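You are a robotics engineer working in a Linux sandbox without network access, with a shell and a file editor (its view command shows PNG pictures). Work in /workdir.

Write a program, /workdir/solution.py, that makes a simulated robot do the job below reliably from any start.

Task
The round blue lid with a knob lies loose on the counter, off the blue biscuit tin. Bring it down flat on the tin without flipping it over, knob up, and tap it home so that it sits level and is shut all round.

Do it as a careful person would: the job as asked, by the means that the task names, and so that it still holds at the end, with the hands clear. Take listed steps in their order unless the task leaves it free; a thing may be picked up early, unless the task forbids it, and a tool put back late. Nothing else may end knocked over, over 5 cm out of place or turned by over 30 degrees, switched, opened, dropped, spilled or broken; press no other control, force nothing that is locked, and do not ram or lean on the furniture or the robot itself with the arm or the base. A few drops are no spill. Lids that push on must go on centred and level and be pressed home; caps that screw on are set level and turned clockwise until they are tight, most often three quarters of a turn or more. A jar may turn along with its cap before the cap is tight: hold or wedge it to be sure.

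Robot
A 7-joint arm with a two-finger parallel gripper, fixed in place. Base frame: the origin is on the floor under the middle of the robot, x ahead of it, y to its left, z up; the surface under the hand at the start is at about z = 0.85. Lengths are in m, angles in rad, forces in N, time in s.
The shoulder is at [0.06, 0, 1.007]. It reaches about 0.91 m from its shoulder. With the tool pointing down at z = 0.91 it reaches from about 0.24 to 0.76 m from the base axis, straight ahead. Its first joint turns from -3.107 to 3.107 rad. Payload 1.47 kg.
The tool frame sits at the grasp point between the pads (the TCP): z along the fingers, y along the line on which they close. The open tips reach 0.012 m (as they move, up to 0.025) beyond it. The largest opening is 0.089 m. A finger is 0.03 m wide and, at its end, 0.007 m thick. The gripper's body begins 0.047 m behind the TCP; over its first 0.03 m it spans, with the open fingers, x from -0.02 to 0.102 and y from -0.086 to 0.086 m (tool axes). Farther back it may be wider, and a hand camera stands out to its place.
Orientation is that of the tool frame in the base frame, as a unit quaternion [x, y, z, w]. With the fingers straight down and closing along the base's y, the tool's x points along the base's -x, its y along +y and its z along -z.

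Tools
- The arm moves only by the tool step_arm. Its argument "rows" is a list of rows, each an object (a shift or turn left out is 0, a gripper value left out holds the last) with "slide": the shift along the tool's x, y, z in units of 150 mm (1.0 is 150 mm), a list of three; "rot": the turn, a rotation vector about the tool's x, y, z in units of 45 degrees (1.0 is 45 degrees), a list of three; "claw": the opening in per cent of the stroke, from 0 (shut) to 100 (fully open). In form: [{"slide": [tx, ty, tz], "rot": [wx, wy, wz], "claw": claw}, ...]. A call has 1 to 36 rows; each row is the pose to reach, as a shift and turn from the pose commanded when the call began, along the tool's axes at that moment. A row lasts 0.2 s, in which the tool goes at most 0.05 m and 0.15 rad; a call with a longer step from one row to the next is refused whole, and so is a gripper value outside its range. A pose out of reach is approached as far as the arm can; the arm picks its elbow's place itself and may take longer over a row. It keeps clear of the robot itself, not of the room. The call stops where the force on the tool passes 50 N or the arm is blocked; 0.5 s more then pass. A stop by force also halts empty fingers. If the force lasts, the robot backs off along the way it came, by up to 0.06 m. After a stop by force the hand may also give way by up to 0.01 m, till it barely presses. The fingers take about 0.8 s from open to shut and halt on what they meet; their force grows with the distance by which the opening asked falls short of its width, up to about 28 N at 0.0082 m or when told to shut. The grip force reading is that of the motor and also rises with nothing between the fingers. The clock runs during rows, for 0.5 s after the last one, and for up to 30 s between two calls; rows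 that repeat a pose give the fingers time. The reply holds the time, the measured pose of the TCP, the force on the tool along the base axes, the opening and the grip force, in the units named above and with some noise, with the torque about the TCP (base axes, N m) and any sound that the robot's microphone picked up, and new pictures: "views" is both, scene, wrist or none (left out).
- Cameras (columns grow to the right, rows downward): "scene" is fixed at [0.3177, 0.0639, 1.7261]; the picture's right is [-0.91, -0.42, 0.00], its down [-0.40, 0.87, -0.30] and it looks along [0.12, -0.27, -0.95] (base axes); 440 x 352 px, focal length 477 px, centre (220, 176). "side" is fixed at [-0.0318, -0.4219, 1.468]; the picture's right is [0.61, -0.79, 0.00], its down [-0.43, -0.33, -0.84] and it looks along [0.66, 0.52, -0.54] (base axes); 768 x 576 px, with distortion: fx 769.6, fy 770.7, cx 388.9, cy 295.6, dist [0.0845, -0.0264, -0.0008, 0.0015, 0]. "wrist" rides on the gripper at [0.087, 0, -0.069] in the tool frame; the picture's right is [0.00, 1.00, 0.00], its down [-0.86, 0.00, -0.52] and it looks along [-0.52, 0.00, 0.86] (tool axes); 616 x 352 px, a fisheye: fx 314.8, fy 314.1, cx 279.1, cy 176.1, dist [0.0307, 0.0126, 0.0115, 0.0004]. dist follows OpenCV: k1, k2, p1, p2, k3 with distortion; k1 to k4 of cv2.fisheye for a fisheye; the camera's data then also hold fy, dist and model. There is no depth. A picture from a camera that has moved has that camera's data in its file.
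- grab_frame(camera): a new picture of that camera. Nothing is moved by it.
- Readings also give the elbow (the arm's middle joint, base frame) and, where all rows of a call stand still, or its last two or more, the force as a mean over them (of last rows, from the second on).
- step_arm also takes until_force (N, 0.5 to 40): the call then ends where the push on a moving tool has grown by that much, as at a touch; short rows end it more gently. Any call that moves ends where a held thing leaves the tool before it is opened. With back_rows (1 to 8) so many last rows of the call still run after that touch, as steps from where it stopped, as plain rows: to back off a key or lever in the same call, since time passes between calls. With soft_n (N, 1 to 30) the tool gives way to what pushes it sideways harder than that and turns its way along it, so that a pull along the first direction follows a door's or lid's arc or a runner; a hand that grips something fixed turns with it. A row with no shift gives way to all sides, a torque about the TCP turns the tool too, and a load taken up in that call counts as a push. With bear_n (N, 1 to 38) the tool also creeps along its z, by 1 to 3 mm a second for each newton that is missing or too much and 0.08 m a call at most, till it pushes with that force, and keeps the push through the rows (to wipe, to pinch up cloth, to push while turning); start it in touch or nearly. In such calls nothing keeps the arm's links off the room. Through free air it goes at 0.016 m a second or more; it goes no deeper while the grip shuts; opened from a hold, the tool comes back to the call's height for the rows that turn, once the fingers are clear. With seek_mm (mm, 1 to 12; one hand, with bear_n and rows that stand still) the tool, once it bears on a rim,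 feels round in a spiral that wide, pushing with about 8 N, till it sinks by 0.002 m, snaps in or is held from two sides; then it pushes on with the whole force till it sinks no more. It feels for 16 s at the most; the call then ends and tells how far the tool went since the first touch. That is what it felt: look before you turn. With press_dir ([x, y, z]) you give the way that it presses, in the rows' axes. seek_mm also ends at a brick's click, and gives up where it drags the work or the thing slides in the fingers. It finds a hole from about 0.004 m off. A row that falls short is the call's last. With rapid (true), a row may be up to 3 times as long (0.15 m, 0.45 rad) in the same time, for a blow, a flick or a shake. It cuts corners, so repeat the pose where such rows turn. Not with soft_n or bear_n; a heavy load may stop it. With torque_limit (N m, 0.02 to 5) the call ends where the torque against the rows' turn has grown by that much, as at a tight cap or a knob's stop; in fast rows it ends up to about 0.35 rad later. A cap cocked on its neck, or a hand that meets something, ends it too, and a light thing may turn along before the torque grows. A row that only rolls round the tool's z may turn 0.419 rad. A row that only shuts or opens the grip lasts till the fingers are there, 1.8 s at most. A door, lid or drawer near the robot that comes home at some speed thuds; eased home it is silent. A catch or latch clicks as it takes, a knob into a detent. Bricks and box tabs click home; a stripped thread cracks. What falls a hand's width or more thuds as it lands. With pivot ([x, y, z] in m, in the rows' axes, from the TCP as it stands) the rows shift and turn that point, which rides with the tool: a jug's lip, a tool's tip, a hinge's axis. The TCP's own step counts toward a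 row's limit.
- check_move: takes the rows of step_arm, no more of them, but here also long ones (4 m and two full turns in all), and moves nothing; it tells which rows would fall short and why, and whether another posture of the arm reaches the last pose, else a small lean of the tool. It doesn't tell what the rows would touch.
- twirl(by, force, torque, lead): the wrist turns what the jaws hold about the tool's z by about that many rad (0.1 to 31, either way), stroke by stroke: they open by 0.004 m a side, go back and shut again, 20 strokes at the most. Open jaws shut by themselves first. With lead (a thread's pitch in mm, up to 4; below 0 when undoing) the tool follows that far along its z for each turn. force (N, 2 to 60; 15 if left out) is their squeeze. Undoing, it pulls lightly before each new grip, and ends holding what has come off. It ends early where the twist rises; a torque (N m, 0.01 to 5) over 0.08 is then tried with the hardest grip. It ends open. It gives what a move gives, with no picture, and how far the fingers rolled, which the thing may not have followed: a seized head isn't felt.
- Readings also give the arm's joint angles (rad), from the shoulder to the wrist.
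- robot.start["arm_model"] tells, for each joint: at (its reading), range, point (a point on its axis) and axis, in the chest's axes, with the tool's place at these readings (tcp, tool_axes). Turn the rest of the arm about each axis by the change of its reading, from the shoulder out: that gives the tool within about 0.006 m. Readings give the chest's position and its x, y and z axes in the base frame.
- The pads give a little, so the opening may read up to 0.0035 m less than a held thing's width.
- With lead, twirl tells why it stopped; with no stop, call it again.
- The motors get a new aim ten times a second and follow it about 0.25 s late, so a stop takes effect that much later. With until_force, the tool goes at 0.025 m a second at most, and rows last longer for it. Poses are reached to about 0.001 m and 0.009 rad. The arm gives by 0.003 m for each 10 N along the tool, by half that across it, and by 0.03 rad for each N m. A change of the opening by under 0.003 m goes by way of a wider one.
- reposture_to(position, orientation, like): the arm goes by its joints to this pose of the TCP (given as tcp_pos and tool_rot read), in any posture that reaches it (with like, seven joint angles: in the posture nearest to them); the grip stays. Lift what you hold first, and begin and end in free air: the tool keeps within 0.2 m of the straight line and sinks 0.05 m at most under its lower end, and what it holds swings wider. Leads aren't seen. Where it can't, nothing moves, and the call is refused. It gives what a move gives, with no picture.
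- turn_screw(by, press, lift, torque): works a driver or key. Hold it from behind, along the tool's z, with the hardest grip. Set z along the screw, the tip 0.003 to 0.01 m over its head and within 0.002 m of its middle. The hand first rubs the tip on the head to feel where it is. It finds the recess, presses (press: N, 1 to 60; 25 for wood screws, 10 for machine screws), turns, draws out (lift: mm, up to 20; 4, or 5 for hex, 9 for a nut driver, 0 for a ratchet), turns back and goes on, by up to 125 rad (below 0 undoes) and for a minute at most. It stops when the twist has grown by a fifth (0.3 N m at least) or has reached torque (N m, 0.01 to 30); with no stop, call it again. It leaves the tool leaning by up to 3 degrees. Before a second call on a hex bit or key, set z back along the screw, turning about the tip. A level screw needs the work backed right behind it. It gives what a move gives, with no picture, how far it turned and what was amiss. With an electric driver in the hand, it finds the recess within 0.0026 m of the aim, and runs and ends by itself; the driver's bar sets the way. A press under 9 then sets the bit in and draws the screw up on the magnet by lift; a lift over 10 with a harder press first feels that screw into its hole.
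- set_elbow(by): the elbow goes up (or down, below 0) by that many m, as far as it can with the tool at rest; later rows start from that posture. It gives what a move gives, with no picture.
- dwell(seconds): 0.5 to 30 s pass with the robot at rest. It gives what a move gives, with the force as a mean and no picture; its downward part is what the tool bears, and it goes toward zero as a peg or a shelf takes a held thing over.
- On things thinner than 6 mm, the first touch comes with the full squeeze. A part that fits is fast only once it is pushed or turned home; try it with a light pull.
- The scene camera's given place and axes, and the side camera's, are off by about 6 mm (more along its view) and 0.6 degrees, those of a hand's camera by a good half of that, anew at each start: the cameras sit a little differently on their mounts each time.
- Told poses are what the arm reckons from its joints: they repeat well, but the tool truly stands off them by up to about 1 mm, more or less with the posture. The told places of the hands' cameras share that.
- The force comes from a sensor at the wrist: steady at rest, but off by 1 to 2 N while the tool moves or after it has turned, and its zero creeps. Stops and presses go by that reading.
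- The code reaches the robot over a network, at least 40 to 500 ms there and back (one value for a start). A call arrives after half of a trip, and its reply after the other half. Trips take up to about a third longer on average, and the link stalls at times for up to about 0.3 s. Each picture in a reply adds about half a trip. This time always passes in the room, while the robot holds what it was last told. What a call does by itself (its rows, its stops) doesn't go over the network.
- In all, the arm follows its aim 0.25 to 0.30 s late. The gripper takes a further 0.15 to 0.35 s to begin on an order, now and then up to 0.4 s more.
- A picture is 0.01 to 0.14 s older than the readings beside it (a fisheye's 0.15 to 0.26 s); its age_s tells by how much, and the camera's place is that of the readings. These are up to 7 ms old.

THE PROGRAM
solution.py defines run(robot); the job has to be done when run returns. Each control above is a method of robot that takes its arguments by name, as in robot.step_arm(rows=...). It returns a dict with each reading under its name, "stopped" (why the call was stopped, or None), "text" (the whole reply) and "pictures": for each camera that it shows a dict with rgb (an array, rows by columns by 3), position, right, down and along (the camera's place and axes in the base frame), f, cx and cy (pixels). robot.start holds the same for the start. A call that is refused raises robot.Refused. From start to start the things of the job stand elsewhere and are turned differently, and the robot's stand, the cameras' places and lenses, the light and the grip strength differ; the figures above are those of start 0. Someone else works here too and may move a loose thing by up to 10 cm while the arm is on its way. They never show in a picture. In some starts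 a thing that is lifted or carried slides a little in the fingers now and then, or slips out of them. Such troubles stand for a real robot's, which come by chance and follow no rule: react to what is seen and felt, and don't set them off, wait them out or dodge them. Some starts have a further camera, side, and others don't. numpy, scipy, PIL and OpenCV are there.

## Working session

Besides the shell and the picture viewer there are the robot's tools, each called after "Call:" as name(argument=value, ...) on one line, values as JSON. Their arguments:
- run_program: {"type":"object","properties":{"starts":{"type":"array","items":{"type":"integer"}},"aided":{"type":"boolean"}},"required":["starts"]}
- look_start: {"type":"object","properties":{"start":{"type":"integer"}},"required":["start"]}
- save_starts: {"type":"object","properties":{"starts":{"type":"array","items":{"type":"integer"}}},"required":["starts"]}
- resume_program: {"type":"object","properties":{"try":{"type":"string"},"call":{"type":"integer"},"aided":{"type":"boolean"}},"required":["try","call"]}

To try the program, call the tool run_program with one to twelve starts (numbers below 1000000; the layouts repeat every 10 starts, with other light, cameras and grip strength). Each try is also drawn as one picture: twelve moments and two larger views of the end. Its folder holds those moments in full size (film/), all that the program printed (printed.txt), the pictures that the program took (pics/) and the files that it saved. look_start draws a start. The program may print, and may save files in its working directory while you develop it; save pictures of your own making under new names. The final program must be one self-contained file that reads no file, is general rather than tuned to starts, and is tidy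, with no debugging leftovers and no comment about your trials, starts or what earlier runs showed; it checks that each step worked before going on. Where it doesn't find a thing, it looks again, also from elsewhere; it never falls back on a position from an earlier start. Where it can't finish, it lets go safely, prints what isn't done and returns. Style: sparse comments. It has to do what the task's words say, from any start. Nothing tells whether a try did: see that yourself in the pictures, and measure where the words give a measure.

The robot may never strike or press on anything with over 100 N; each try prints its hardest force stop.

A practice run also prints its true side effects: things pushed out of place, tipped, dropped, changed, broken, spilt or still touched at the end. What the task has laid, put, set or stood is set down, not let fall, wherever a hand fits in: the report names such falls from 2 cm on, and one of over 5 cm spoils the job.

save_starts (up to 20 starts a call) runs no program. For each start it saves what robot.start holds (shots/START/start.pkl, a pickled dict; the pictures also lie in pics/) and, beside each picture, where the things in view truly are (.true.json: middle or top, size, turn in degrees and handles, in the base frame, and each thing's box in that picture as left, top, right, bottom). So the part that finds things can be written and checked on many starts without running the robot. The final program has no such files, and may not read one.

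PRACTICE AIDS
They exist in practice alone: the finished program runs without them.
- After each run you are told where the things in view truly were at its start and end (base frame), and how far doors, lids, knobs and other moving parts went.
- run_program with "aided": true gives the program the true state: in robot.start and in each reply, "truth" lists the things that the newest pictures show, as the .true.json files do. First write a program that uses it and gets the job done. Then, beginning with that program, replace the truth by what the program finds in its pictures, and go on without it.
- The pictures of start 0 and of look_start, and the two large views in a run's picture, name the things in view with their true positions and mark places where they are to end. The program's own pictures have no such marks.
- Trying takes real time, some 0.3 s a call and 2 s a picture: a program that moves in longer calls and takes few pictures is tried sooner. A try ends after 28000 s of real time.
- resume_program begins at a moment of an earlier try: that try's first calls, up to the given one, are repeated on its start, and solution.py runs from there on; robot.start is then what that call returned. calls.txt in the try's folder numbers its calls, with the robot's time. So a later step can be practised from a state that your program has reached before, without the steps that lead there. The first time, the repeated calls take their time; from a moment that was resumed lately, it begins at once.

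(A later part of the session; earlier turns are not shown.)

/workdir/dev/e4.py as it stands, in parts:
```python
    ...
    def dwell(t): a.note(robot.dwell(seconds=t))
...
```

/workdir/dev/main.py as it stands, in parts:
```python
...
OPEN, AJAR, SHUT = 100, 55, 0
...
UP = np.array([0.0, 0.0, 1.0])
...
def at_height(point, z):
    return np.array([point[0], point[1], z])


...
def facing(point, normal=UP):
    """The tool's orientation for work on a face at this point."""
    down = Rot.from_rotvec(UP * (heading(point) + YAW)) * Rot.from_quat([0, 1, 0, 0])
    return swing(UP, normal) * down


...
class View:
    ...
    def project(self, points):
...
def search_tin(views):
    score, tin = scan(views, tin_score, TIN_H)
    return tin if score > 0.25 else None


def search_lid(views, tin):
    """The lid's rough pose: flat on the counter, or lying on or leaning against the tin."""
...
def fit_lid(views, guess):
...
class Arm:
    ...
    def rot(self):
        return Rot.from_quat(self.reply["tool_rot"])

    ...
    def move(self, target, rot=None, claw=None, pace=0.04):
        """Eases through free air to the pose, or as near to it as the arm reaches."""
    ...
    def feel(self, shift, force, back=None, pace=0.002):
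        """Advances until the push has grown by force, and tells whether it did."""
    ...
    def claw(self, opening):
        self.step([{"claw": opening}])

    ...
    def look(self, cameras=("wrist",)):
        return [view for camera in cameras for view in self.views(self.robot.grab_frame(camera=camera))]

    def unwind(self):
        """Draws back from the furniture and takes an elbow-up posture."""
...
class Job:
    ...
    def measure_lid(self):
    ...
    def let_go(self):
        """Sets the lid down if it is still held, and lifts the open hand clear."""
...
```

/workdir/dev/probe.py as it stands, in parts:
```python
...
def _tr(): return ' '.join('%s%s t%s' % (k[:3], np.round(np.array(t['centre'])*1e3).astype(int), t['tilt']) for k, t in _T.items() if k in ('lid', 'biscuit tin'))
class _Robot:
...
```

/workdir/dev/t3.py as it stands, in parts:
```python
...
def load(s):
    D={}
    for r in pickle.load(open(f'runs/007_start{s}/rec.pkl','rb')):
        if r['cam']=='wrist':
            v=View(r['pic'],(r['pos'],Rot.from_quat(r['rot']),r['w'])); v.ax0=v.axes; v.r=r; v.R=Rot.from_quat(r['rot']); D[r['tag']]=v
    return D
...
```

View /tmp/a.png

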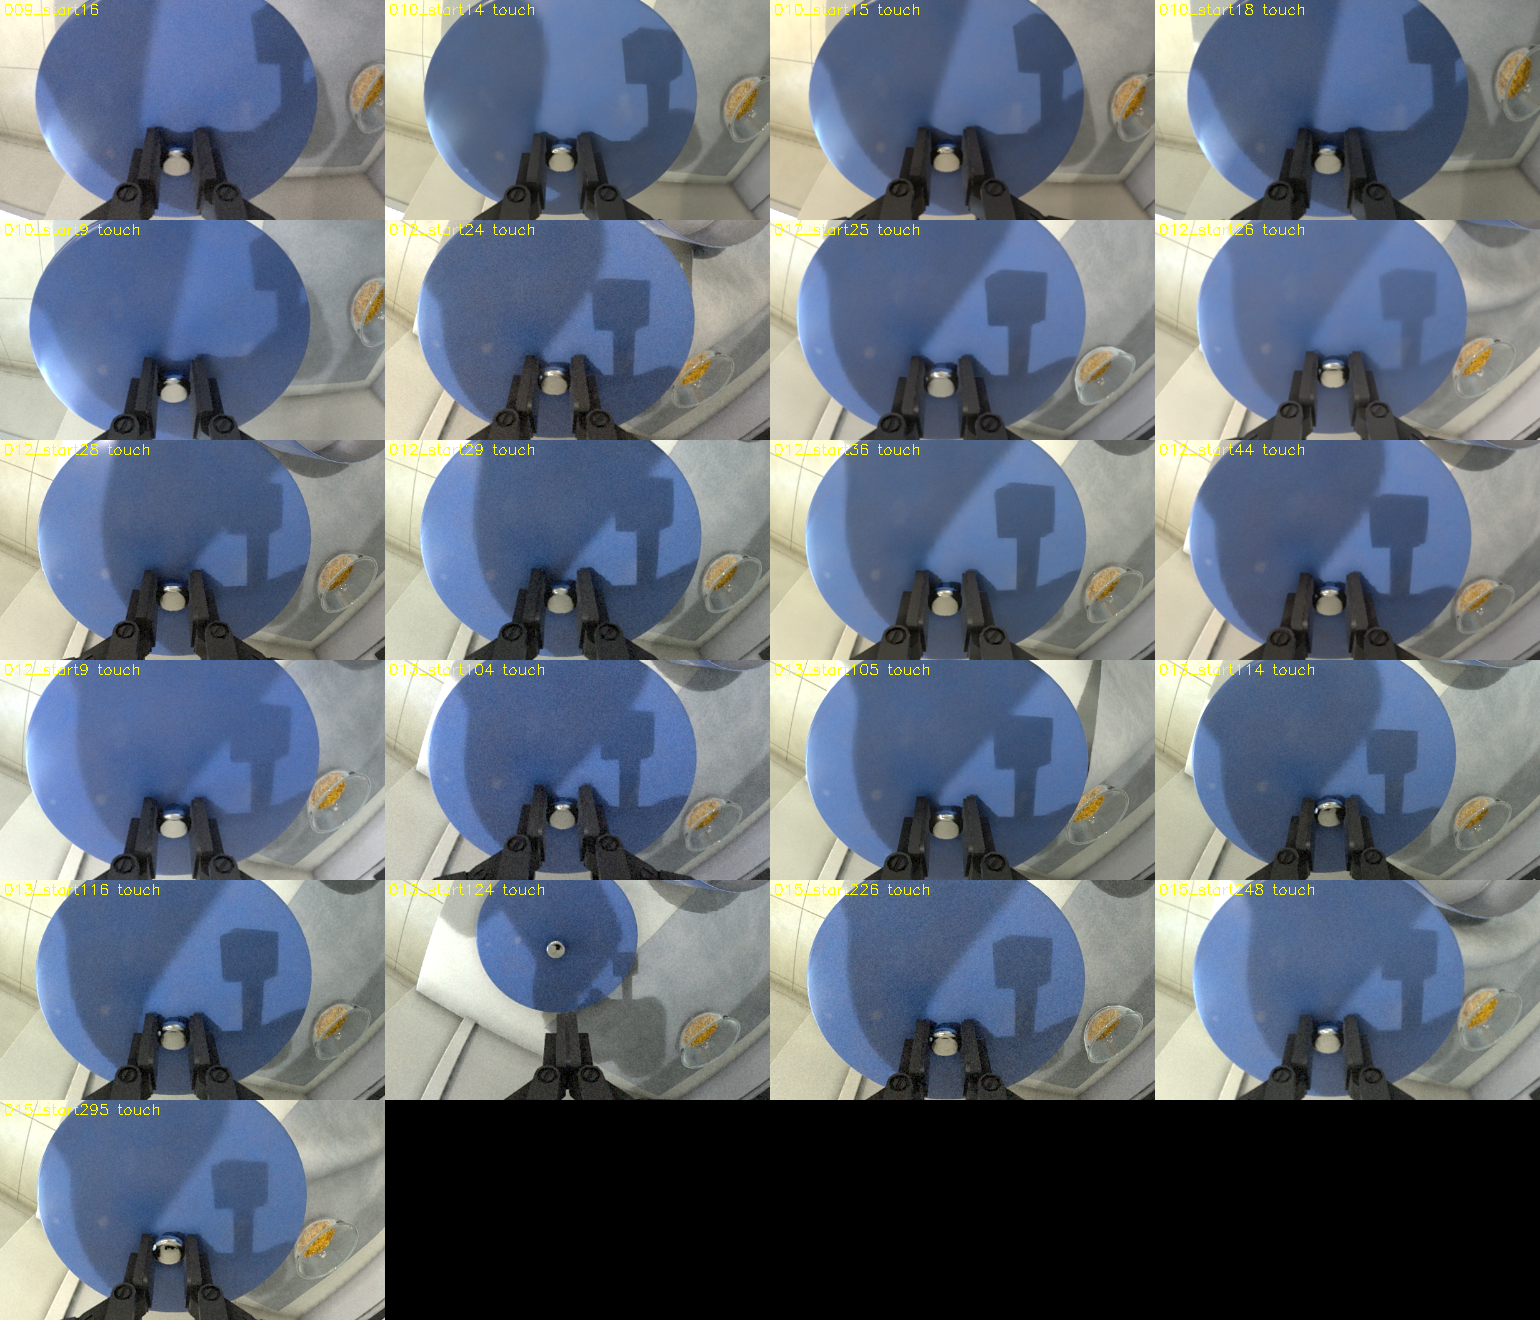

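```bash
cd /workdir; cat > dev/snag.py <<'E'
import sys,pickle,glob,numpy as np,re
np.set_printoptions(suppress=True,precision=1,linewidth=200)
for d in sys.argv[1:]:
    R=pickle.load(open(d+'/rec.pkl','rb')); L=open(d+'/log.txt').read().split('\n')
    i=[k for k,r in enumerate(R) if r['who'].startswith('pick_up')][0]
    c=lambda k:R[k]['out'][0][0]*1e3
    P=[l for l in L if re.match(r'[\d.]+ pick_up',l)]
    g=lambda l:re.sub(r'\s+',' ',l[l.index('['):l.index(' w ')+9])
    uf=[l for l in P if ' UF ' in l][0]; k=P.index(uf)
    print(d[5:].ljust(13),'touch',c(i)-c(i-1),'close',c(i+1)-c(i),'| z',g(uf).split(']')[0][-6:],g(uf).split('F')[1].split('T')[0],'|',g(P[k+2]).split(']',1)[1],'|',g(P[k+3]).split(']',1)[1])
E
python dev/snag.py $(ls -d runs/01*[45689] | grep -v 011_)
```

```text
010_start14   touch [-0.9 -0.8  0.2] close [3.7 1.1 0.1] | z  891.3  [-0.5, -0.1, 1.0]  |  F [-0.5, -0.2, 1.2] T [-0.05, 0.25, 0.01] w 0.0213 |  F [0.2, -0.2, 0.1] T [0.03, 0.04, 0.01] w 0.0 st
010_start15   touch [-0.4  0.  -0.3] close [0.4 0.2 0.1] | z  891.5  [-0.4, -0.2, 0.8]  |  F [0.1, -0.2, 0.0] T [0.0, 0.07, 0.02] w 0.0208 |  F [0.1, 0.0, -1.5] T [0.0, 0.02, 0.02] w 0.0204
010_start18   touch [-0.6 -0.7 -0.1] close [ 1.1  0.5 -0. ] | z  891.3  [-0.3, -0.1, 0.7]  |  F [-0.4, -0.1, -0.1] T [-0.03, -0.11, -0.01] w 0.0208 |  F [-0.2, -0.2, -0.2] T [0.02, -0.03, -0.01] w 0.0 st
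010_start9    touch [-0.6 -0.2  0.4] close [3.1 0.3 0.2] | z  891.4  [0.1, 0.1, 0.8]  |  F [-0.6, 0.1, 0.2] T [0.0, -0.12, 0.02] w 0.0208 |  F [-0.1, -0.4, 0.9] T [0.05, -0.02, -0.01] w 0.0 st
012_start24   touch [ 0.   0.3 -0.3] close [-1.1 -0.8  0. ] | z  890.7  [-0.3, 0.2, 0.5]  |  F [-0.1, 0.2, 0.1] T [0.05, -0.13, 0.02] w 0.0212 |  F [0.8, 0.5, -2.0] T [-0.07, 0.06, -0.03] w 0.0212
012_start25   touch [ 0.1 -0.2 -0.3] close [0.2 0.3 0. ] | z  891.8  [0.0, -0.2, 0.7]  |  F [0.0, -0.1, -0.3] T [-0.06, 0.03, 0.01] w 0.0213 |  F [-0.3, 0.0, -1.4] T [-0.01, -0.06, 0.0] w 0.0213
012_start26   touch [-0.   0.3  0. ] close [4.1 2.1 0.1] | z  891.6  [-0.1, 0.1, 0.8]  |  F [-0.3, -0.6, 0.1] T [-0.02, -0.12, -0.05] w 0.0208 |  F [-0.2, 0.0, -1.2] T [-0.01, -0.04, 0.0] w 0.0208
012_start28   touch [-0.2 -0.  -0.4] close [0.4 0.2 0.2] | z  891.9  [-0.1, -0.3, 0.3]  |  F [0.3, -0.9, 0.2] T [0.1, 0.07, 0.0] w 0.0208 |  F [0.1, -0.3, -1.4] T [0.04, 0.01, -0.01] w 0.0208
012_start29   touch [-0.4 -0.7 -0.2] close [1.4 0.5 0.1] | z  888.8  [-0.6, 0.1, 0.8]  |  F [-0.6, -0.2, -0.3] T [-0.06, -0.14, -0.04] w 0.02  |  F [-0.2, 0.1, -1.0] T [-0.02, -0.03, -0.01] w 0.02 
012_start36   touch [-0.1 -0.4 -0.3] close [-0.6 -0.6  0.2] | z  891.8  [-0.2, -0.1, 0.8]  |  F [0.3, 0.2, 0.6] T [-0.05, 0.0, -0.02] w 0.0208 |  F [0.0, 0.0, -1.2] T [-0.01, -0.01, 0.0] w 0.0208
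012_start44   touch [-0.2 -0.  -0.3] close [-0.8 -0.5  0.2] | z  890.5  [-0.1, 0.1, 0.7]  |  F [-0.2, 0.6, 0.9] T [-0.09, 0.2, -0.04] w 0.0211 |  F [0.1, -0.1, -1.1] T [0.01, 0.01, 0.0] w 0.0211
012_start9    touch [-0.4  0.2 -0.3] close [2.1 1.2 0.1] | z  891.4  [0.1, 0.1, 0.6]  |  F [-0.2, -0.2, 0.0] T [0.0, 0.05, -0.02] w 0.0208 |  F [0.1, 0.0, -1.2] T [0.0, 0.0, 0.0] w 0.0208
013_start104  touch [-0.2  0.1 -0.8] close [-0.4 -0.4  0.2] | z  891.4  [0.0, 0.4, 0.6]  |  F [0.2, 0.3, 0.6] T [-0.12, 0.14, -0.02] w 0.0211 |  F [0.1, 0.1, -0.9] T [-0.02, 0.01, 0.0] w 0.0211
013_start105  touch [ 0.3  0.2 -0.3] close [-0.5 -0.5  0.2] | z  890.3  [-0.5, 0.1, 0.8]  |  F [0.1, 0.0, 0.0] T [0.04, -0.04, 0.0] w 0.0213 |  F [0.5, 0.6, -2.3] T [-0.04, 0.07, 0.02] w 0.0213
013_start114  touch [-0.4  0.4 -0.3] close [-0.2 -0.   0.1] | z  891.2  [0.1, -0.3, 0.5]  |  F [0.1, 0.3, 0.0] T [0.02, -0.16, 0.0] w 0.0212 |  F [0.0, 0.2, -1.3] T [-0.04, 0.0, 0.0] w 0.0212
013_start116  touch [-0.2  0.1 -0.1] close [0.2 0.1 0.1] | z  891.4  [-0.4, 0.2, 0.7]  |  F [-0.1, -0.3, -0.1] T [-0.01, -0.06, 0.02] w 0.0209 |  F [-0.1, -0.1, -1.1] T [0.01, -0.03, 0.01] w 0.0209
013_start124  touch [-0.   0.4 -0.5] close [1.9 1.3 0.2] | z  891.   [-0.6, -0.2, 0.8]  |  F [-0.9, -0.4, 0.4] T [0.03, -0.16, -0.02] w 0.0211 |  F [0.0, -0.1, 0.5] T [0.02, -0.01, 0.0] w 0.0 
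015_start226  touch [ 0.1 -0.2 -0.1] close [0.9 0.5 0. ] | z  891.5  [-0.1, 0.0, 0.8]  |  F [-0.3, -0.1, 0.0] T [0.04, -0.07, 0.01] w 0.0207 |  F [0.1, -0.1, -1.2] T [0.01, 0.01, 0.0] w 0.0207
015_start248  touch [-0.4 -0.6  0.3] close [-0.8 -0.5  0.2] | z  891.9  [0.1, -0.2, 0.5]  |  F [0.4, -0.1, -0.1] T [-0.06, 0.06, 0.02] w 0.0208 |  F [0.1, -0.1, -1.2] T [0.01, 0.02, 0.0] w 0.0208
015_start295  touch [-0.5  0.1 -0.4] close [-2.1 -1.3  0.2] | z  891.6  [-0.3, 0.1, 0.9]  |  F [0.9, 0.5, 0.2] T [0.07, -0.2, -0.02] w 0.0213 |  F [0.0, 0.1, -1.0] T [-0.02, -0.01, -0.01] w 0.0213
```

```bash
cd /workdir; cat > dev/exp_snag.py <<'E'

def run(robot):
    job = Job(_Robot(robot)); arm = job.arm
    views = arm.views(robot.start); job.tin = search_tin(views); job.lid = search_lid(views, job.tin); arm.unwind(); job.measure_lid()
    dz = 0.8674 - job.lid.centre[2]
    ims = []; yerr = 0
    order = {0: 'BDBACBDAC', 1: 'DBACBDACB', 2: 'ABDCABDCA', 3: 'CBDACBDAC'}[_S // 10 % 4]
    for v in order:
        lid = job.lid; rot = facing(lid.centre); c = at_height(lid.centre, .8674)
        arm.move(c + .035*UP, rot, AJAR)
        if v in 'AD': arm.feel(-.02*UP, 2, pace=.001)
        arm.move(c + .0275*UP)
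        lid = fit_lid(arm.look(), lid); c = at_height(lid.centre, .8674)
        arm.move(c + .0275*UP + rot.apply([0, yerr + (.002*_rs.choice([-1, 1]) if v in 'AC' else 0), 0]))
        t0 = np.array(_T['lid']['centre'])
        arm.claw(SHUT); p = arm.pos
        lid = fit_lid(arm.look(), lid); yerr = -arm.rot.inv().apply(lid.centre - p)[1]; t1 = np.array(_T['lid']['centre'])
        arm.move(p + .04*UP, pace=.025)
        V = arm.look([c for c in job.cameras if c != 'scene'])
        print(v, 'shift', (t1-t0)*1e3, _tr())
        ims.append((v, [w.pic['rgb'] for w in V], V[-1].project(c[None])[0]))
        arm.move(p + .0015*UP, pace=.01); arm.claw(AJAR)
    pickle.dump(ims, open('ims.pkl', 'wb'))
E
cat dev/main.py dev/probe.py dev/exp_snag.py > solution.py; sed -i 's/^_S = int(os.getcwd().split(.start.)\[-1\]); _MODE = _S \/\/ 100/&/' solution.py; grep -c . solution.py
```

```text
647
```

Call:
run_program(starts=[5,295,24], aided=true)

```text
start 5: the program ran to its end; ended at 118 s after 109 calls; force stops 0; side effects: none; picture: runs/016_start5/film.png
truly, at the start (base frame, m): biscuit tin middle [0.64, 0.012, 0.893], turned 54.0 degrees; lid middle [0.64, -0.29, 0.867], turned -90.0 degrees
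truly, at the end (base frame, m): biscuit tin middle [0.64, 0.012, 0.893], turned 54.0 degrees; lid middle [0.64, -0.296, 0.868], turned -90.0 degrees; glass rice bowl middle [0.951, -0.249, 0.88], turned -89.0 degrees; counter mat middle [0.926, -0.144, 0.851], its own corners [[0.725, 0.157, 0.851], [0.727, -0.439, 0.851], [1.129, -0.442, 0.851], [1.127, 0.154, 0.851]], 100% lying open
B shift [-1.  0.  0.] bis[640  12 893] t0 lid[ 639 -291  907] t1
D shift [ 0. -1.  0.] bis[640  12 893] t0 lid[ 639 -293  907] t0
B shift [0. 1. 0.] bis[640  12 893] t0 lid[ 639 -292  907] t0
A shift [1. 0. 0.] bis[640  12 893] t0 lid[ 641 -292  908] t0
C shift [2. 1. 0.] bis[640  12 893] t0 lid[ 643 -291  907] t0
B shift [-1.  0.  0.] bis[640  12 893] t0 lid[ 644 -292  908] t0
D shift [0. 0. 0.] bis[640  12 893] t0 lid[ 643 -293  907] t0
A shift [-2. -1.  0.] bis[640  12 893] t0 lid[ 641 -295  908] t0
C shift [-1. -1.  0.] bis[640  12 893] t0 lid[ 639 -296  908] t0

start 295: the program ran to its end; ended at 131 s after 109 calls; force stops 0; side effects: none; picture: runs/016_start295/film.png
truly, at the start (base frame, m): biscuit tin middle [0.64, 0.012, 0.893], turned 54.0 degrees; lid middle [0.64, -0.29, 0.867], turned -90.0 degrees
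truly, at the end (base frame, m): biscuit tin middle [0.64, 0.012, 0.893], turned 54.0 degrees; lid middle [0.643, -0.296, 0.868], turned -90.0 degrees; glass rice bowl middle [0.947, -0.249, 0.88], turned -90.0 degrees; counter mat middle [0.923, -0.145, 0.851], its own corners [[0.725, 0.156, 0.851], [0.724, -0.437, 0.851], [1.122, -0.444, 0.851], [1.126, 0.151, 0.851]], 100% lying open
D shift [-2. -1.  0.] bis[640  12 893] t0 lid[ 638 -292  907] t1
B shift [1. 0. 0.] bis[640  12 893] t0 lid[ 638 -291  908] t0
A shift [1. 1. 0.] bis[640  12 893] t0 lid[ 641 -291  907] t0
C shift [-2. -1.  0.] bis[640  12 893] t0 lid[ 638 -293  908] t1
B shift [0. 0. 0.] bis[640  12 893] t0 lid[ 638 -293  908] t0
D shift [0. 0. 0.] bis[640  12 893] t0 lid[ 639 -294  907] t1
A shift [-2. -1.  0.] bis[640  12 893] t0 lid[ 639 -298  907] t1
C shift [1. 1. 0.] bis[640  12 893] t0 lid[ 642 -295  908] t0
B shift [0. 0. 0.] bis[640  12 893] t0 lid[ 643 -295  907] t0

start 24: the program crashed; ended at 32 s after 17 calls; force stops 0; side effects: none; picture: runs/016_start24/film.png
truly, at the start (base frame, m): biscuit tin middle [0.643, 0.006, 0.893], turned 7.0 degrees; lid middle [0.64, -0.24, 0.867], turned -90.0 degrees
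truly, at the end (base frame, m): biscuit tin middle [0.643, 0.006, 0.893], turned 7.0 degrees; lid middle [0.64, -0.238, 0.868], turned -92.0 degrees; glass rice bowl middle [0.95, -0.198, 0.879], turned -90.0 degrees; counter mat middle [0.925, -0.095, 0.851], its own corners [[0.725, 0.206, 0.851], [0.724, -0.386, 0.851], [1.126, -0.393, 0.851], [1.127, 0.203, 0.851]], 100% lying open
A shift [-3. -2.  0.] bis[643   6 893] t0 lid[ 640 -238  868] t0
Traceback (most recent call last):
  File "solution.py", line 763, in run
    arm.move(p + .0015*UP, pace=.01); arm.claw(AJAR)
    ~~~~~~~~^^^^^^^^^^^^^^^^^^^^^^^^
  File "solution.py", line 374, in move
    raise Setback(f"a move was {stopped}")
<run_path>.Setback: a move was stopped in row 1: the held thing left the tool; the commanded pose is now the measured one
```

```bash
cd /workdir; cat > dev/snagm.py <<'E'
import sys,pickle,cv2,numpy as np
rows=[]
for d in sys.argv[1:]:
    I=pickle.load(open(d+'/ims.pkl','rb')); ims=[]
    for v,p,px in I:
        im=p[-1]; x,y=I[0][2].astype(int)
        c=cv2.getRectSubPix(np.ascontiguousarray(im),(200,130),(float(x),float(y))) if len(p)>1 else im[:,316:]
        c=(255*(c/np.percentile(c,99)).clip(0,1)**.7).astype(np.uint8)[...,::-1]
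        ims.append(cv2.putText(cv2.resize(c,(300,195)),d[14:]+v,(3,14),0,.5,(0,255,255)))
    ims+=[ims[0]*0]*(-len(ims)%5)
    rows+=[np.hstack(ims[i:i+5]) for i in range(0,len(ims),5)]
cv2.imwrite('/tmp/a.png',np.vstack(rows))
E
python dev/snagm.py runs/016_start5 runs/016_start295
```

```text
(no output)
```

View /tmp/a.png

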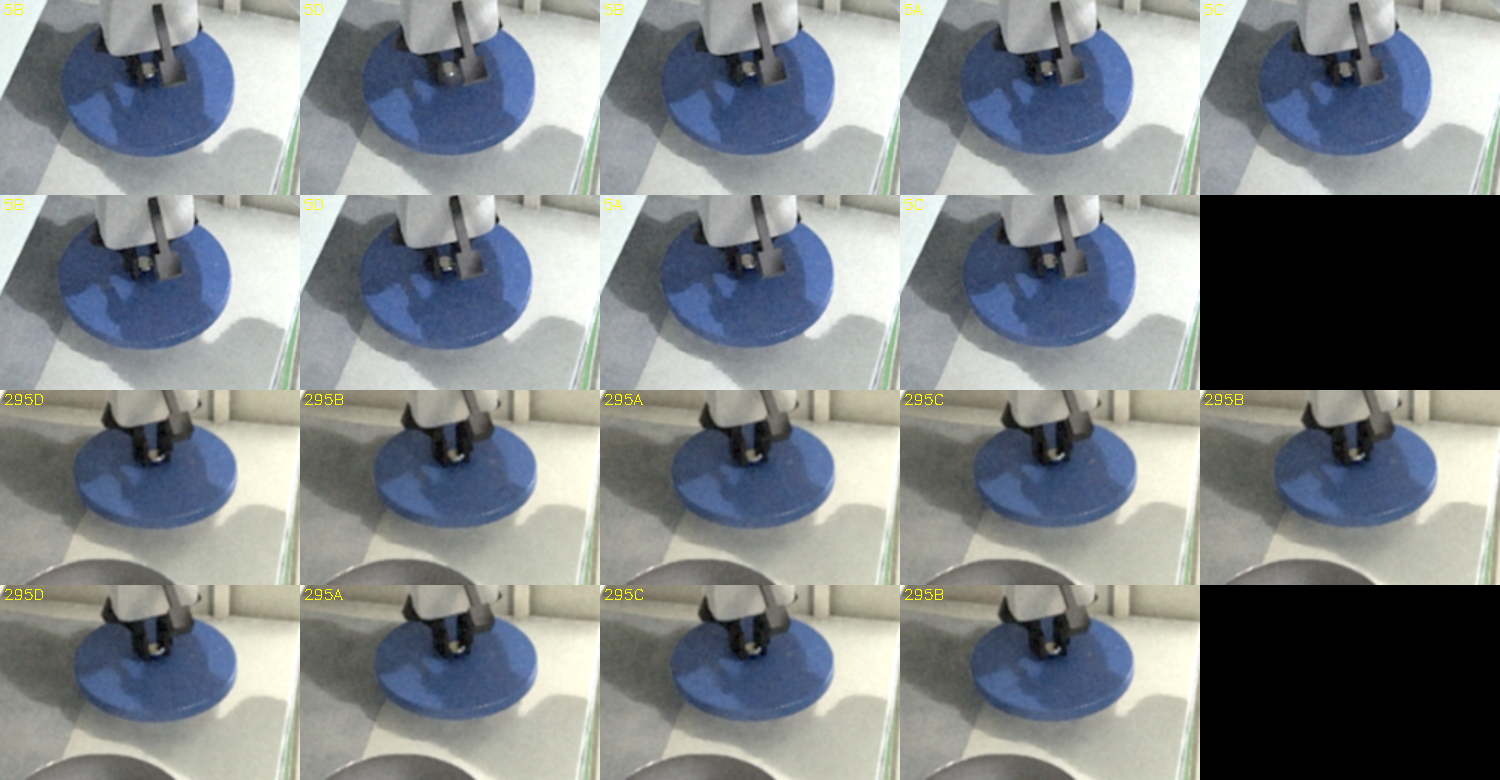

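```bash
cd /workdir; python - <<'E'
import pickle,cv2,numpy as np,glob
ims=[]
for d in ('runs/016_start295','runs/016_start24','runs/016_start5'):
    R=pickle.load(open(d+'/rec.pkl','rb'))
    print([ (np.array(r['truth']['counter mat']['centre'])*1e3).round().tolist() for r in R if 'counter mat' in r['truth']])
    F=sorted(glob.glob(d+'/pics/*wrist.png')); print(F[:12])
    for f in (F[4],F[5],F[min(8,len(F)-1)]):
        c=cv2.imread(f); c=(255*(c/np.percentile(c,99)).clip(0,1)**.7).astype(np.uint8); ims.append(cv2.resize(c,(493,282)))
cv2.imwrite('/tmp/a.png',np.vstack([np.hstack(ims[i:i+3]) for i in (0,3,6)]))
E
```

```text
Traceback (most recent call last):
  File "<stdin>", line 4, in <module>
FileNotFoundError: [Errno 2] No such file or directory: 'runs/016_start295/rec.pkl'
```

View /tmp/a.png

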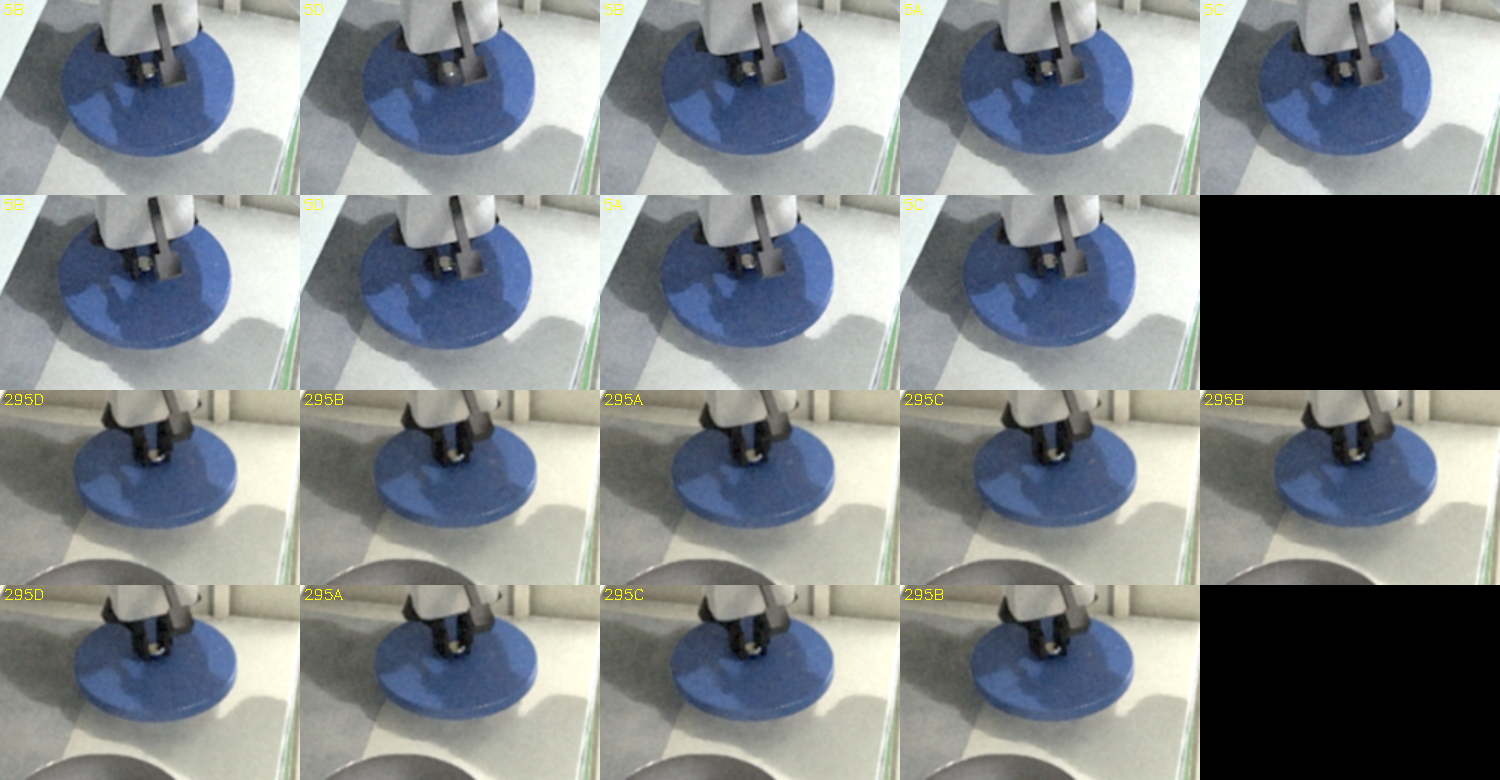

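```bash
cd /workdir; python - <<'E'
import pickle,numpy as np,glob
for d in sorted(glob.glob('runs/009*6')+glob.glob('runs/008*6')+glob.glob('runs/01[035]*[45689]')):
    R=pickle.load(open(d+'/rec.pkl','rb')); out=[]
    for r in R:
        if isinstance(r,dict) and 'truth' in r and isinstance(r['truth'],dict):
            t=r['truth']
            if 'counter mat' in t:
                o=(np.array(t['counter mat']['centre'])[:2]*1e3).round().astype(int).tolist(), 'glass rice bowl' in t and ((np.array(t['glass rice bowl']['centre'])[:2]*1e3).round().astype(int).tolist(),t['glass rice bowl'].get('turn',t['glass rice bowl'].get('yaw')),t['glass rice bowl'].get('tilt'))
                if not out or out[-1]!=o: out.append(o)
    print(d[5:],*out[:5])
print(t['counter mat'], t['glass rice bowl'])
E
```

```text
008_start16
009_start16 ([926, -194], ([950, -299], -91.0, 0))
010_start14 ([926, -94], ([951, -197], -90.0, 0)) ([925, -94], ([951, -197], -90.0, 0))
010_start15 ([926, -144], False) ([926, -144], ([951, -249], -89.0, 0))
010_start18 ([876, -194], ([900, -297], -91.0, 0))
010_start9 ([876, -194], ([900, -298], -91.0, 0))
013_start104 ([926, -94], ([951, -197], -90.0, 0))
013_start105 ([926, -145], False) ([926, -145], ([951, -249], -89.0, 0)) ([894, -158], ([906, -255], -93.0, 0)) ([881, -153], ([891, -248], -99.0, 0))
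013_start114 ([926, -94], ([951, -197], -90.0, 0))
013_start116 ([926, -195], ([950, -299], -91.0, 0))
013_start124 ([926, -95], ([951, -198], -90.0, 0)) ([912, -100], ([931, -200], -94.0, 0))
015_start226 ([926, -195], ([950, -299], -91.0, 0))
015_start248 ([876, -194], ([900, -297], -91.0, 0)) ([840, -215], ([859, -303], -93.0, 0)) ([840, -214], ([859, -303], -93.0, 0))
015_start295 ([926, -145], False) ([926, -145], ([951, -249], -89.0, 0)) ([925, -145], ([951, -249], -89.0, 0)) ([895, -156], ([910, -253], -94.0, 0)) ([894, -155], ([910, -253], -94.0, 0))
{'name': 'counter mat', 'centre': [0.894, -0.155, 0.852], 'corners': [[1.107, 0.129, 0.851], [0.707, 0.129, 0.851], [0.669, -0.41, 0.851], [1.066, -0.464, 0.851]], 'top_z': 0.873, 'own_corners': [[0.707, 0.129, 0.851], [0.669, -0.41, 0.851], [1.066, -0.464, 0.851], [1.107, 0.129, 0.851]], 'lies_open': 0.97} {'name': 'glass rice bowl', 'centre': [0.91, -0.253, 0.88], 'size': [0.12, 0.12, 0.056], 'yaw': -94.0, 'tilt': 0, 'foot_top_z': [0.851, 0.908]}
```

```bash
cd /workdir; python - <<'E'
import pickle,cv2,numpy as np,glob
rows=[]
n=lambda c:(255*(c/np.percentile(c,99)).clip(0,1)**.7).astype(np.uint8)
for d in ('runs/016_start295','runs/016_start24'):
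    F=sorted(glob.glob(d+'/pics/*wrist.png')); S=sorted(glob.glob(d+'/pics/*side.png')); print(len(F),len(S))
    rows.append(np.hstack([cv2.resize(n(cv2.imread(f)),(493,282)) for f in (F[4],F[5],F[min(8,len(F)-1)])]))
    if len(S)>2:
        x,y=pickle.load(open(d+'/ims.pkl','rb'))[0][2]
        rows.append(np.hstack([cv2.resize(n(cv2.getRectSubPix(cv2.imread(f),(246,141),(float(x)-40,float(y)))),(493,282)) for f in S[:3]]))
cv2.imwrite('/tmp/b.png',np.vstack(rows))
E
```

```text
30 10
6 2
```

View /tmp/b.png

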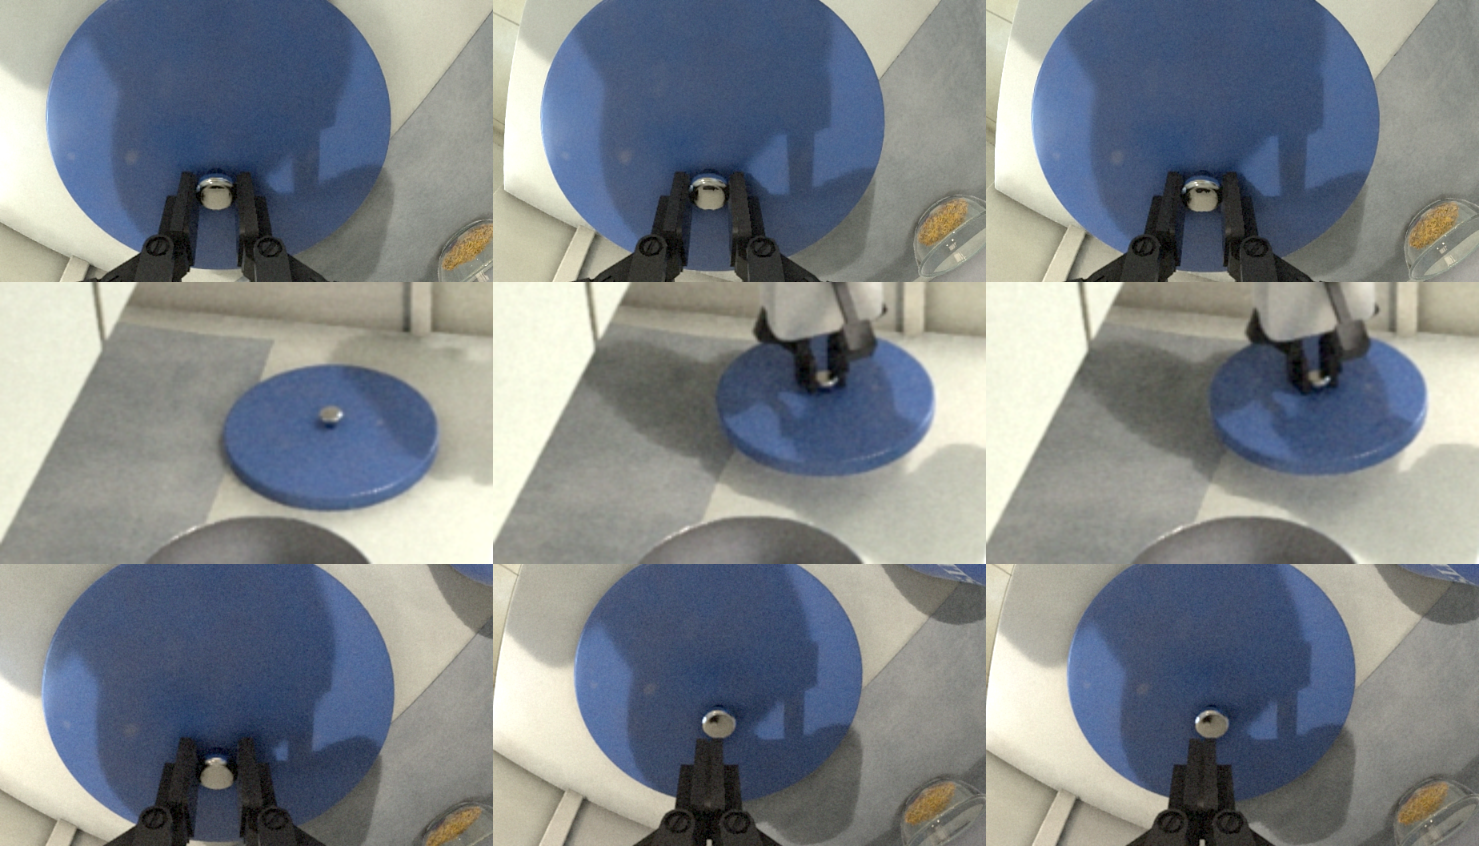

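```bash
cd /workdir; cat > dev/mat.py <<'E'
import pickle,numpy as np,glob,sys,os,re
for d in sys.argv[1:]:
    if not os.path.exists(d+'/rec.pkl'): continue
    R=pickle.load(open(d+'/rec.pkl','rb')); M=[];B=[]
    for r in R:
        if isinstance(r,dict) and isinstance(r.get('truth'),dict):
            t=r['truth']
            if 'counter mat' in t: M.append(t['counter mat']['centre'])
            if 'glass rice bowl' in t: B.append(t['glass rice bowl']['centre'])
    if not M: continue
    f=lambda M:list(dict.fromkeys(np.round(np.linalg.norm(np.array(M)-M[0],axis=1)*1e3).astype(int).tolist())) if M else None
    i=[k for k,r in enumerate(R) if r['who'].startswith('pick_up')][0]
    sh=(np.array(R[i+1]['truth']['lid']['centre'])-R[i]['truth']['lid']['centre'])[:2]*1e3
    print(d[5:],'touch' if 'correct_camera' in open(d+'/solution.py').read() else '','shift',sh.round(),'mat',f(M),'bowl',f(B),'slips',len(re.findall('left the tool|not seen in',open(d+'/printed.txt').read())))
E
python dev/mat.py runs/*
```

```text
Traceback (most recent call last):
  File "/workdir/dev/mat.py", line 12, in <module>
    i=[k for k,r in enumerate(R) if r['who'].startswith('pick_up')][0]
                                    ~^^^^^^^
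KeyError: 'who'
```

```bash
cd /workdir; python dev/mat.py runs/009* runs/01*; python - <<'E'
import pickle,glob,numpy as np
for d in sorted(glob.glob('runs/00[78]*')):
    R=pickle.load(open(d+'/rec.pkl','rb')); M=[]
    for r in R:
        t=r.get('truth') if isinstance(r,dict) else None
        if isinstance(t,list): t={x['name']:x for x in t}
        if t and 'counter mat' in t: M.append(t['counter mat']['centre'])
    print(d,len(R),M and list(dict.fromkeys(np.round(np.linalg.norm(np.array(M)-M[0],axis=1)*1e3).astype(int).tolist())))
E
```

```text
009_start10  shift [4. 0.] mat [0, 22] bowl [0, 21] slips 0
009_start16  shift [-5.  2.] mat [0] bowl [0] slips 0
010_start14 touch shift [4. 1.] mat [0, 1] bowl [0] slips 1
010_start15 touch shift [0. 0.] mat [0] bowl [0] slips 0
010_start18 touch shift [1. 0.] mat [0] bowl [0] slips 2
010_start2 touch shift [2. 0.] mat [0] bowl [0] slips 0
010_start7 touch shift [0. 0.] mat [0] bowl [0] slips 0
010_start9 touch shift [3. 0.] mat [0] bowl [0, 1] slips 3
013_start102 touch shift [-1. -1.] mat [0, 20, 19] bowl [0, 17] slips 1
013_start104 touch shift [0. 0.] mat [0] bowl [0] slips 0
013_start105 touch shift [-1. -1.] mat [0, 38, 46] bowl [0, 45, 60] slips 0
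013_start114 touch shift [0. 0.] mat [0] bowl [0] slips 0
013_start116 touch shift [0. 0.] mat [0] bowl [0] slips 0
013_start124 touch shift [2. 1.] mat [0, 15] bowl [0, 20] slips 1
014_start200 touch shift [1. 0.] mat [0, 1] bowl [0] slips 5
014_start211 touch shift [-2. -2.] mat [0, 1, 19] bowl [0, 1, 17] slips 2
014_start233 touch shift [0. 0.] mat [0] bowl [0] slips 1
014_start257 touch shift [0. 0.] mat [0] bowl [0] slips 1
014_start301 touch shift [1. 0.] mat [0] bowl [0] slips 0
014_start303 touch shift [-2. -1.] mat [0, 46] bowl [0, 38] slips 0
015_start202 touch shift [1. 0.] mat [0, 1] bowl [0] slips 1
015_start226 touch shift [1. 0.] mat [0] bowl [0] slips 1
015_start248 touch shift [-1.  0.] mat [0, 42, 41] bowl [0, 41] slips 1
015_start271 touch shift [0. 0.] mat [0] bowl [0] slips 4
015_start280 touch shift [0. 0.] mat [0] bowl [0] slips 1
015_start295 touch shift [-2. -2.] mat [0, 1, 33, 34] bowl [0, 41] slips 1
runs/007_start1 17 [0, 1]
runs/007_start10 17 [0]
runs/007_start2 17 [0, 1]
runs/007_start3 17 [0]
runs/007_start4 17 [0]
runs/007_start5 17 [0]
runs/007_start6 17 [0]
runs/007_start7 17 [0, 1]
runs/007_start8 17 [0, 1]
runs/007_start9 17 [0]
runs/008_start11 0 []
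runs/008_start16 0 []
```

```bash
cd /workdir; cat > dev/exp_snag.py <<'E'

def run(robot):
    job = Job(_Robot(robot)); arm = job.arm
    views = arm.views(robot.start); job.tin = search_tin(views); job.lid = search_lid(views, job.tin); arm.unwind(); job.measure_lid()
    yerr = 0
    top = lambda: int(round(_T['counter mat']['top_z']*1e3)) - 850
    for k, off in enumerate([0, -2, -2, 3, -1, -1, 3, -2, -2, 4]):
      try:
        lid = job.lid; rot = facing(lid.centre); c = at_height(lid.centre, .8674)
        arm.move(c + .035*UP, rot, AJAR)
        if k % 2 == 0 or _S % 2: arm.feel(-.02*UP, 2, pace=.002)
        arm.move(c + .027*UP)
        lid = fit_lid(arm.look(), lid); c = at_height(lid.centre, .8674)
        arm.move(c + .027*UP + rot.apply([0, yerr + off*.001, 0]))
        t0 = lid.centre
        arm.claw(SHUT); p = arm.pos
        job.lid = lid = fit_lid(arm.look(), lid); yerr = -arm.rot.inv().apply(lid.centre - p)[1]
        out = [top()]; sh = (lid.centre-t0)*1e3
        for h in (.01, .02, .03, .04):
            arm.move(p + h*UP, pace=.025); a = top(); arm.look(); out.append((a, top()))
            if top() < 5: break
        if top() > 8:
            arm.reply = arm.robot.dwell(seconds=4); arm.look(); out.append(('dwell', top()))
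        if top() > 8:
            arm.move(arm.pos, Rot.from_rotvec(.15*UP)*rot); arm.look(); out.append(('tw', top()))
            arm.move(arm.pos, Rot.from_rotvec(-.15*UP)*rot); arm.look(); out.append(('tw', top()))
        print(off, 'shift', sh.round(1), 'z %.1f' % (p[2]*1e3), *out, _T['counter mat']['centre'][:2])
        arm.move(p + .0015*UP, rot, pace=.01); arm.claw(AJAR)
      except Setback as e:
        print('slip'); job.let_go(); job.measure_lid()
E
cat dev/main.py dev/probe.py dev/exp_snag.py > solution.py
```

```text
(no output)
```

Call:
run_program(starts=[295,303,248], aided=true)

```text
start 295: the program ran to its end; ended at 139 s after 120 calls; force stops 0; side effects: none; picture: runs/017_start295/film.png
truly, at the start (base frame, m): biscuit tin middle [0.64, 0.012, 0.893], turned 54.0 degrees; lid middle [0.64, -0.29, 0.867], turned -90.0 degrees
truly, at the end (base frame, m): biscuit tin middle [0.64, 0.012, 0.893], turned 54.0 degrees; lid middle [0.641, -0.301, 0.868], turned -98.0 degrees; glass rice bowl middle [0.949, -0.249, 0.88], turned -90.0 degrees; counter mat middle [0.925, -0.145, 0.851], its own corners [[0.725, 0.156, 0.851], [0.727, -0.437, 0.851], [1.126, -0.443, 0.851], [1.127, 0.153, 0.851]], 100% lying open
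0 shift [-2.6 -1.5  0. ] z 894.3 2 (11, 11) (22, 22) (2, 2) [0.924, -0.145]
-2 shift [-1.8 -0.9 -0.2] z 895.0 2 (2, 2) [0.924, -0.145]
-2 shift [-2.  -0.8 -0. ] z 894.4 2 (2, 2) [0.925, -0.145]
3 shift [ 2.6  2.3 -0.1] z 894.4 2 (2, 2) [0.925, -0.145]
-1 shift [-1.1 -1.   0.1] z 894.9 2 (2, 2) [0.925, -0.145]
-1 shift [-1.4 -0.4 -0.1] z 894.5 2 (2, 2) [0.925, -0.145]
3 shift [ 2.7  1.3 -0. ] z 894.2 2 (2, 2) [0.925, -0.145]
-2 shift [-2.2 -0.5  0. ] z 894.5 2 (2, 2) [0.925, -0.145]
-2 shift [-2.  -0.9  0. ] z 894.2 2 (2, 2) [0.925, -0.145]
4 shift [3.5 2.3 0.1] z 894.7 2 (2, 2) [0.925, -0.145]

start 303: the program ran to its end; ended at 143 s after 122 calls; force stops 2, the hardest at 50 N; side effects: none; picture: runs/017_start303/film.png
truly, at the start (base frame, m): biscuit tin middle [0.561, 0.24, 0.892], turned 98.0 degrees; lid middle [0.59, -0.24, 0.867], turned -90.0 degrees
truly, at the end (base frame, m): biscuit tin middle [0.561, 0.24, 0.892], turned 98.0 degrees; lid middle [0.595, -0.251, 0.868], turned -95.0 degrees; glass rice bowl middle [0.898, -0.2, 0.88], turned -89.0 degrees; counter mat middle [0.871, -0.098, 0.851], its own corners [[0.665, 0.199, 0.851], [0.683, -0.394, 0.851], [1.078, -0.391, 0.851], [1.067, 0.203, 0.851]], 100% lying open
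0 shift [-1.8 -1.2  0.1] z 894.5 2 (10, 10) (22, 22) (31, 31) (2, 2) [0.871, -0.097]
-2 shift [-0.9 -0.6  0.2] z 894.3 2 (2, 2) [0.871, -0.098]
-2 shift [-1.3 -0.9 -0.2] z 894.3 2 (2, 2) [0.871, -0.098]
3 shift [2.8 1.6 0.3] z 894.8 2 (2, 2) [0.871, -0.098]
-1 shift [-1.9 -0.8 -0.1] z 894.9 2 (2, 2) [0.871, -0.098]
-1 shift [-0.4 -0.3 -0.4] z 894.6 2 (2, 2) [0.871, -0.098]
3 shift [ 2.3  1.7 -0.4] z 894.7 2 (2, 2) [0.871, -0.098]
-2 shift [-1.5 -1.1 -0.1] z 894.2 2 (2, 2) [0.872, -0.098]
-2 shift [-1.7 -0.7 -0.3] z 895.0 2 (2, 2) [0.871, -0.098]
4 shift [ 3.1  1.8 -0.3] z 894.6 2 (2, 2) [0.871, -0.098]

start 248: the program ran to its end; ended at 112 s after 113 calls; force stops 2, the hardest at 50 N; side effects: none; picture: runs/017_start248/film.png
truly, at the start (base frame, m): biscuit tin middle [0.64, -0.112, 0.894], turned -92.0 degrees; lid middle [0.59, -0.34, 0.867], turned -90.0 degrees
truly, at the end (base frame, m): biscuit tin middle [0.64, -0.112, 0.894], turned -92.0 degrees; lid middle [0.596, -0.352, 0.868], turned -96.0 degrees; glass rice bowl middle [0.9, -0.297, 0.88], turned -91.0 degrees; counter mat middle [0.876, -0.194, 0.851], its own corners [[0.675, 0.107, 0.851], [0.677, -0.484, 0.851], [1.078, -0.492, 0.851], [1.077, 0.104, 0.851]], 100% lying open
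truly, parts that move: microwave high power button slides from 0 (shut) to 1 (open) mm: -0 at the start, -0 to -0 on the way, -0 at the end; microwave 10 s button slides from 0 (shut) to 1 (open) mm: -0 at the start, -0 to -0 on the way, -0 at the end; microwave medium power button slides from 0 (shut) to 1 (open) mm: -0 at the start, -0 to -0 on the way, -0 at the end; microwave start button slides from 0 (shut) to 1 (open) mm: -0 at the start, -0 to -0 on the way, -0 at the end
0 shift [-1.8 -0.5  0.1] z 894.9 2 (11, 11) (2, 2) [0.875, -0.194]
-2 shift [-1.8 -0.2 -0. ] z 895.1 2 (2, 2) [0.875, -0.194]
-2 shift [-0.5 -0.5 -0.2] z 894.9 2 (2, 2) [0.875, -0.194]
3 shift [ 2.   0.7 -0.1] z 895.7 2 (2, 2) [0.875, -0.194]
-1 shift [-0.7 -3.3  0.1] z 894.9 2 (2, 2) [0.876, -0.194]
-1 shift [-0.6 -0.9 -0. ] z 895.1 2 (2, 2) [0.876, -0.194]
3 shift [ 3.1  1.4 -0.2] z 895.2 2 (2, 2) [0.876, -0.194]
-2 shift [-0.6 -1.   0.9] z 895.6 2 (2, 2) [0.876, -0.194]
-2 shift [-2.6 -1.8  0.1] z 895.1 2 (2, 2) [0.876, -0.194]
4 shift [3.9 1.6 0.3] z 895.2 2 (2, 2) [0.876, -0.194]
```

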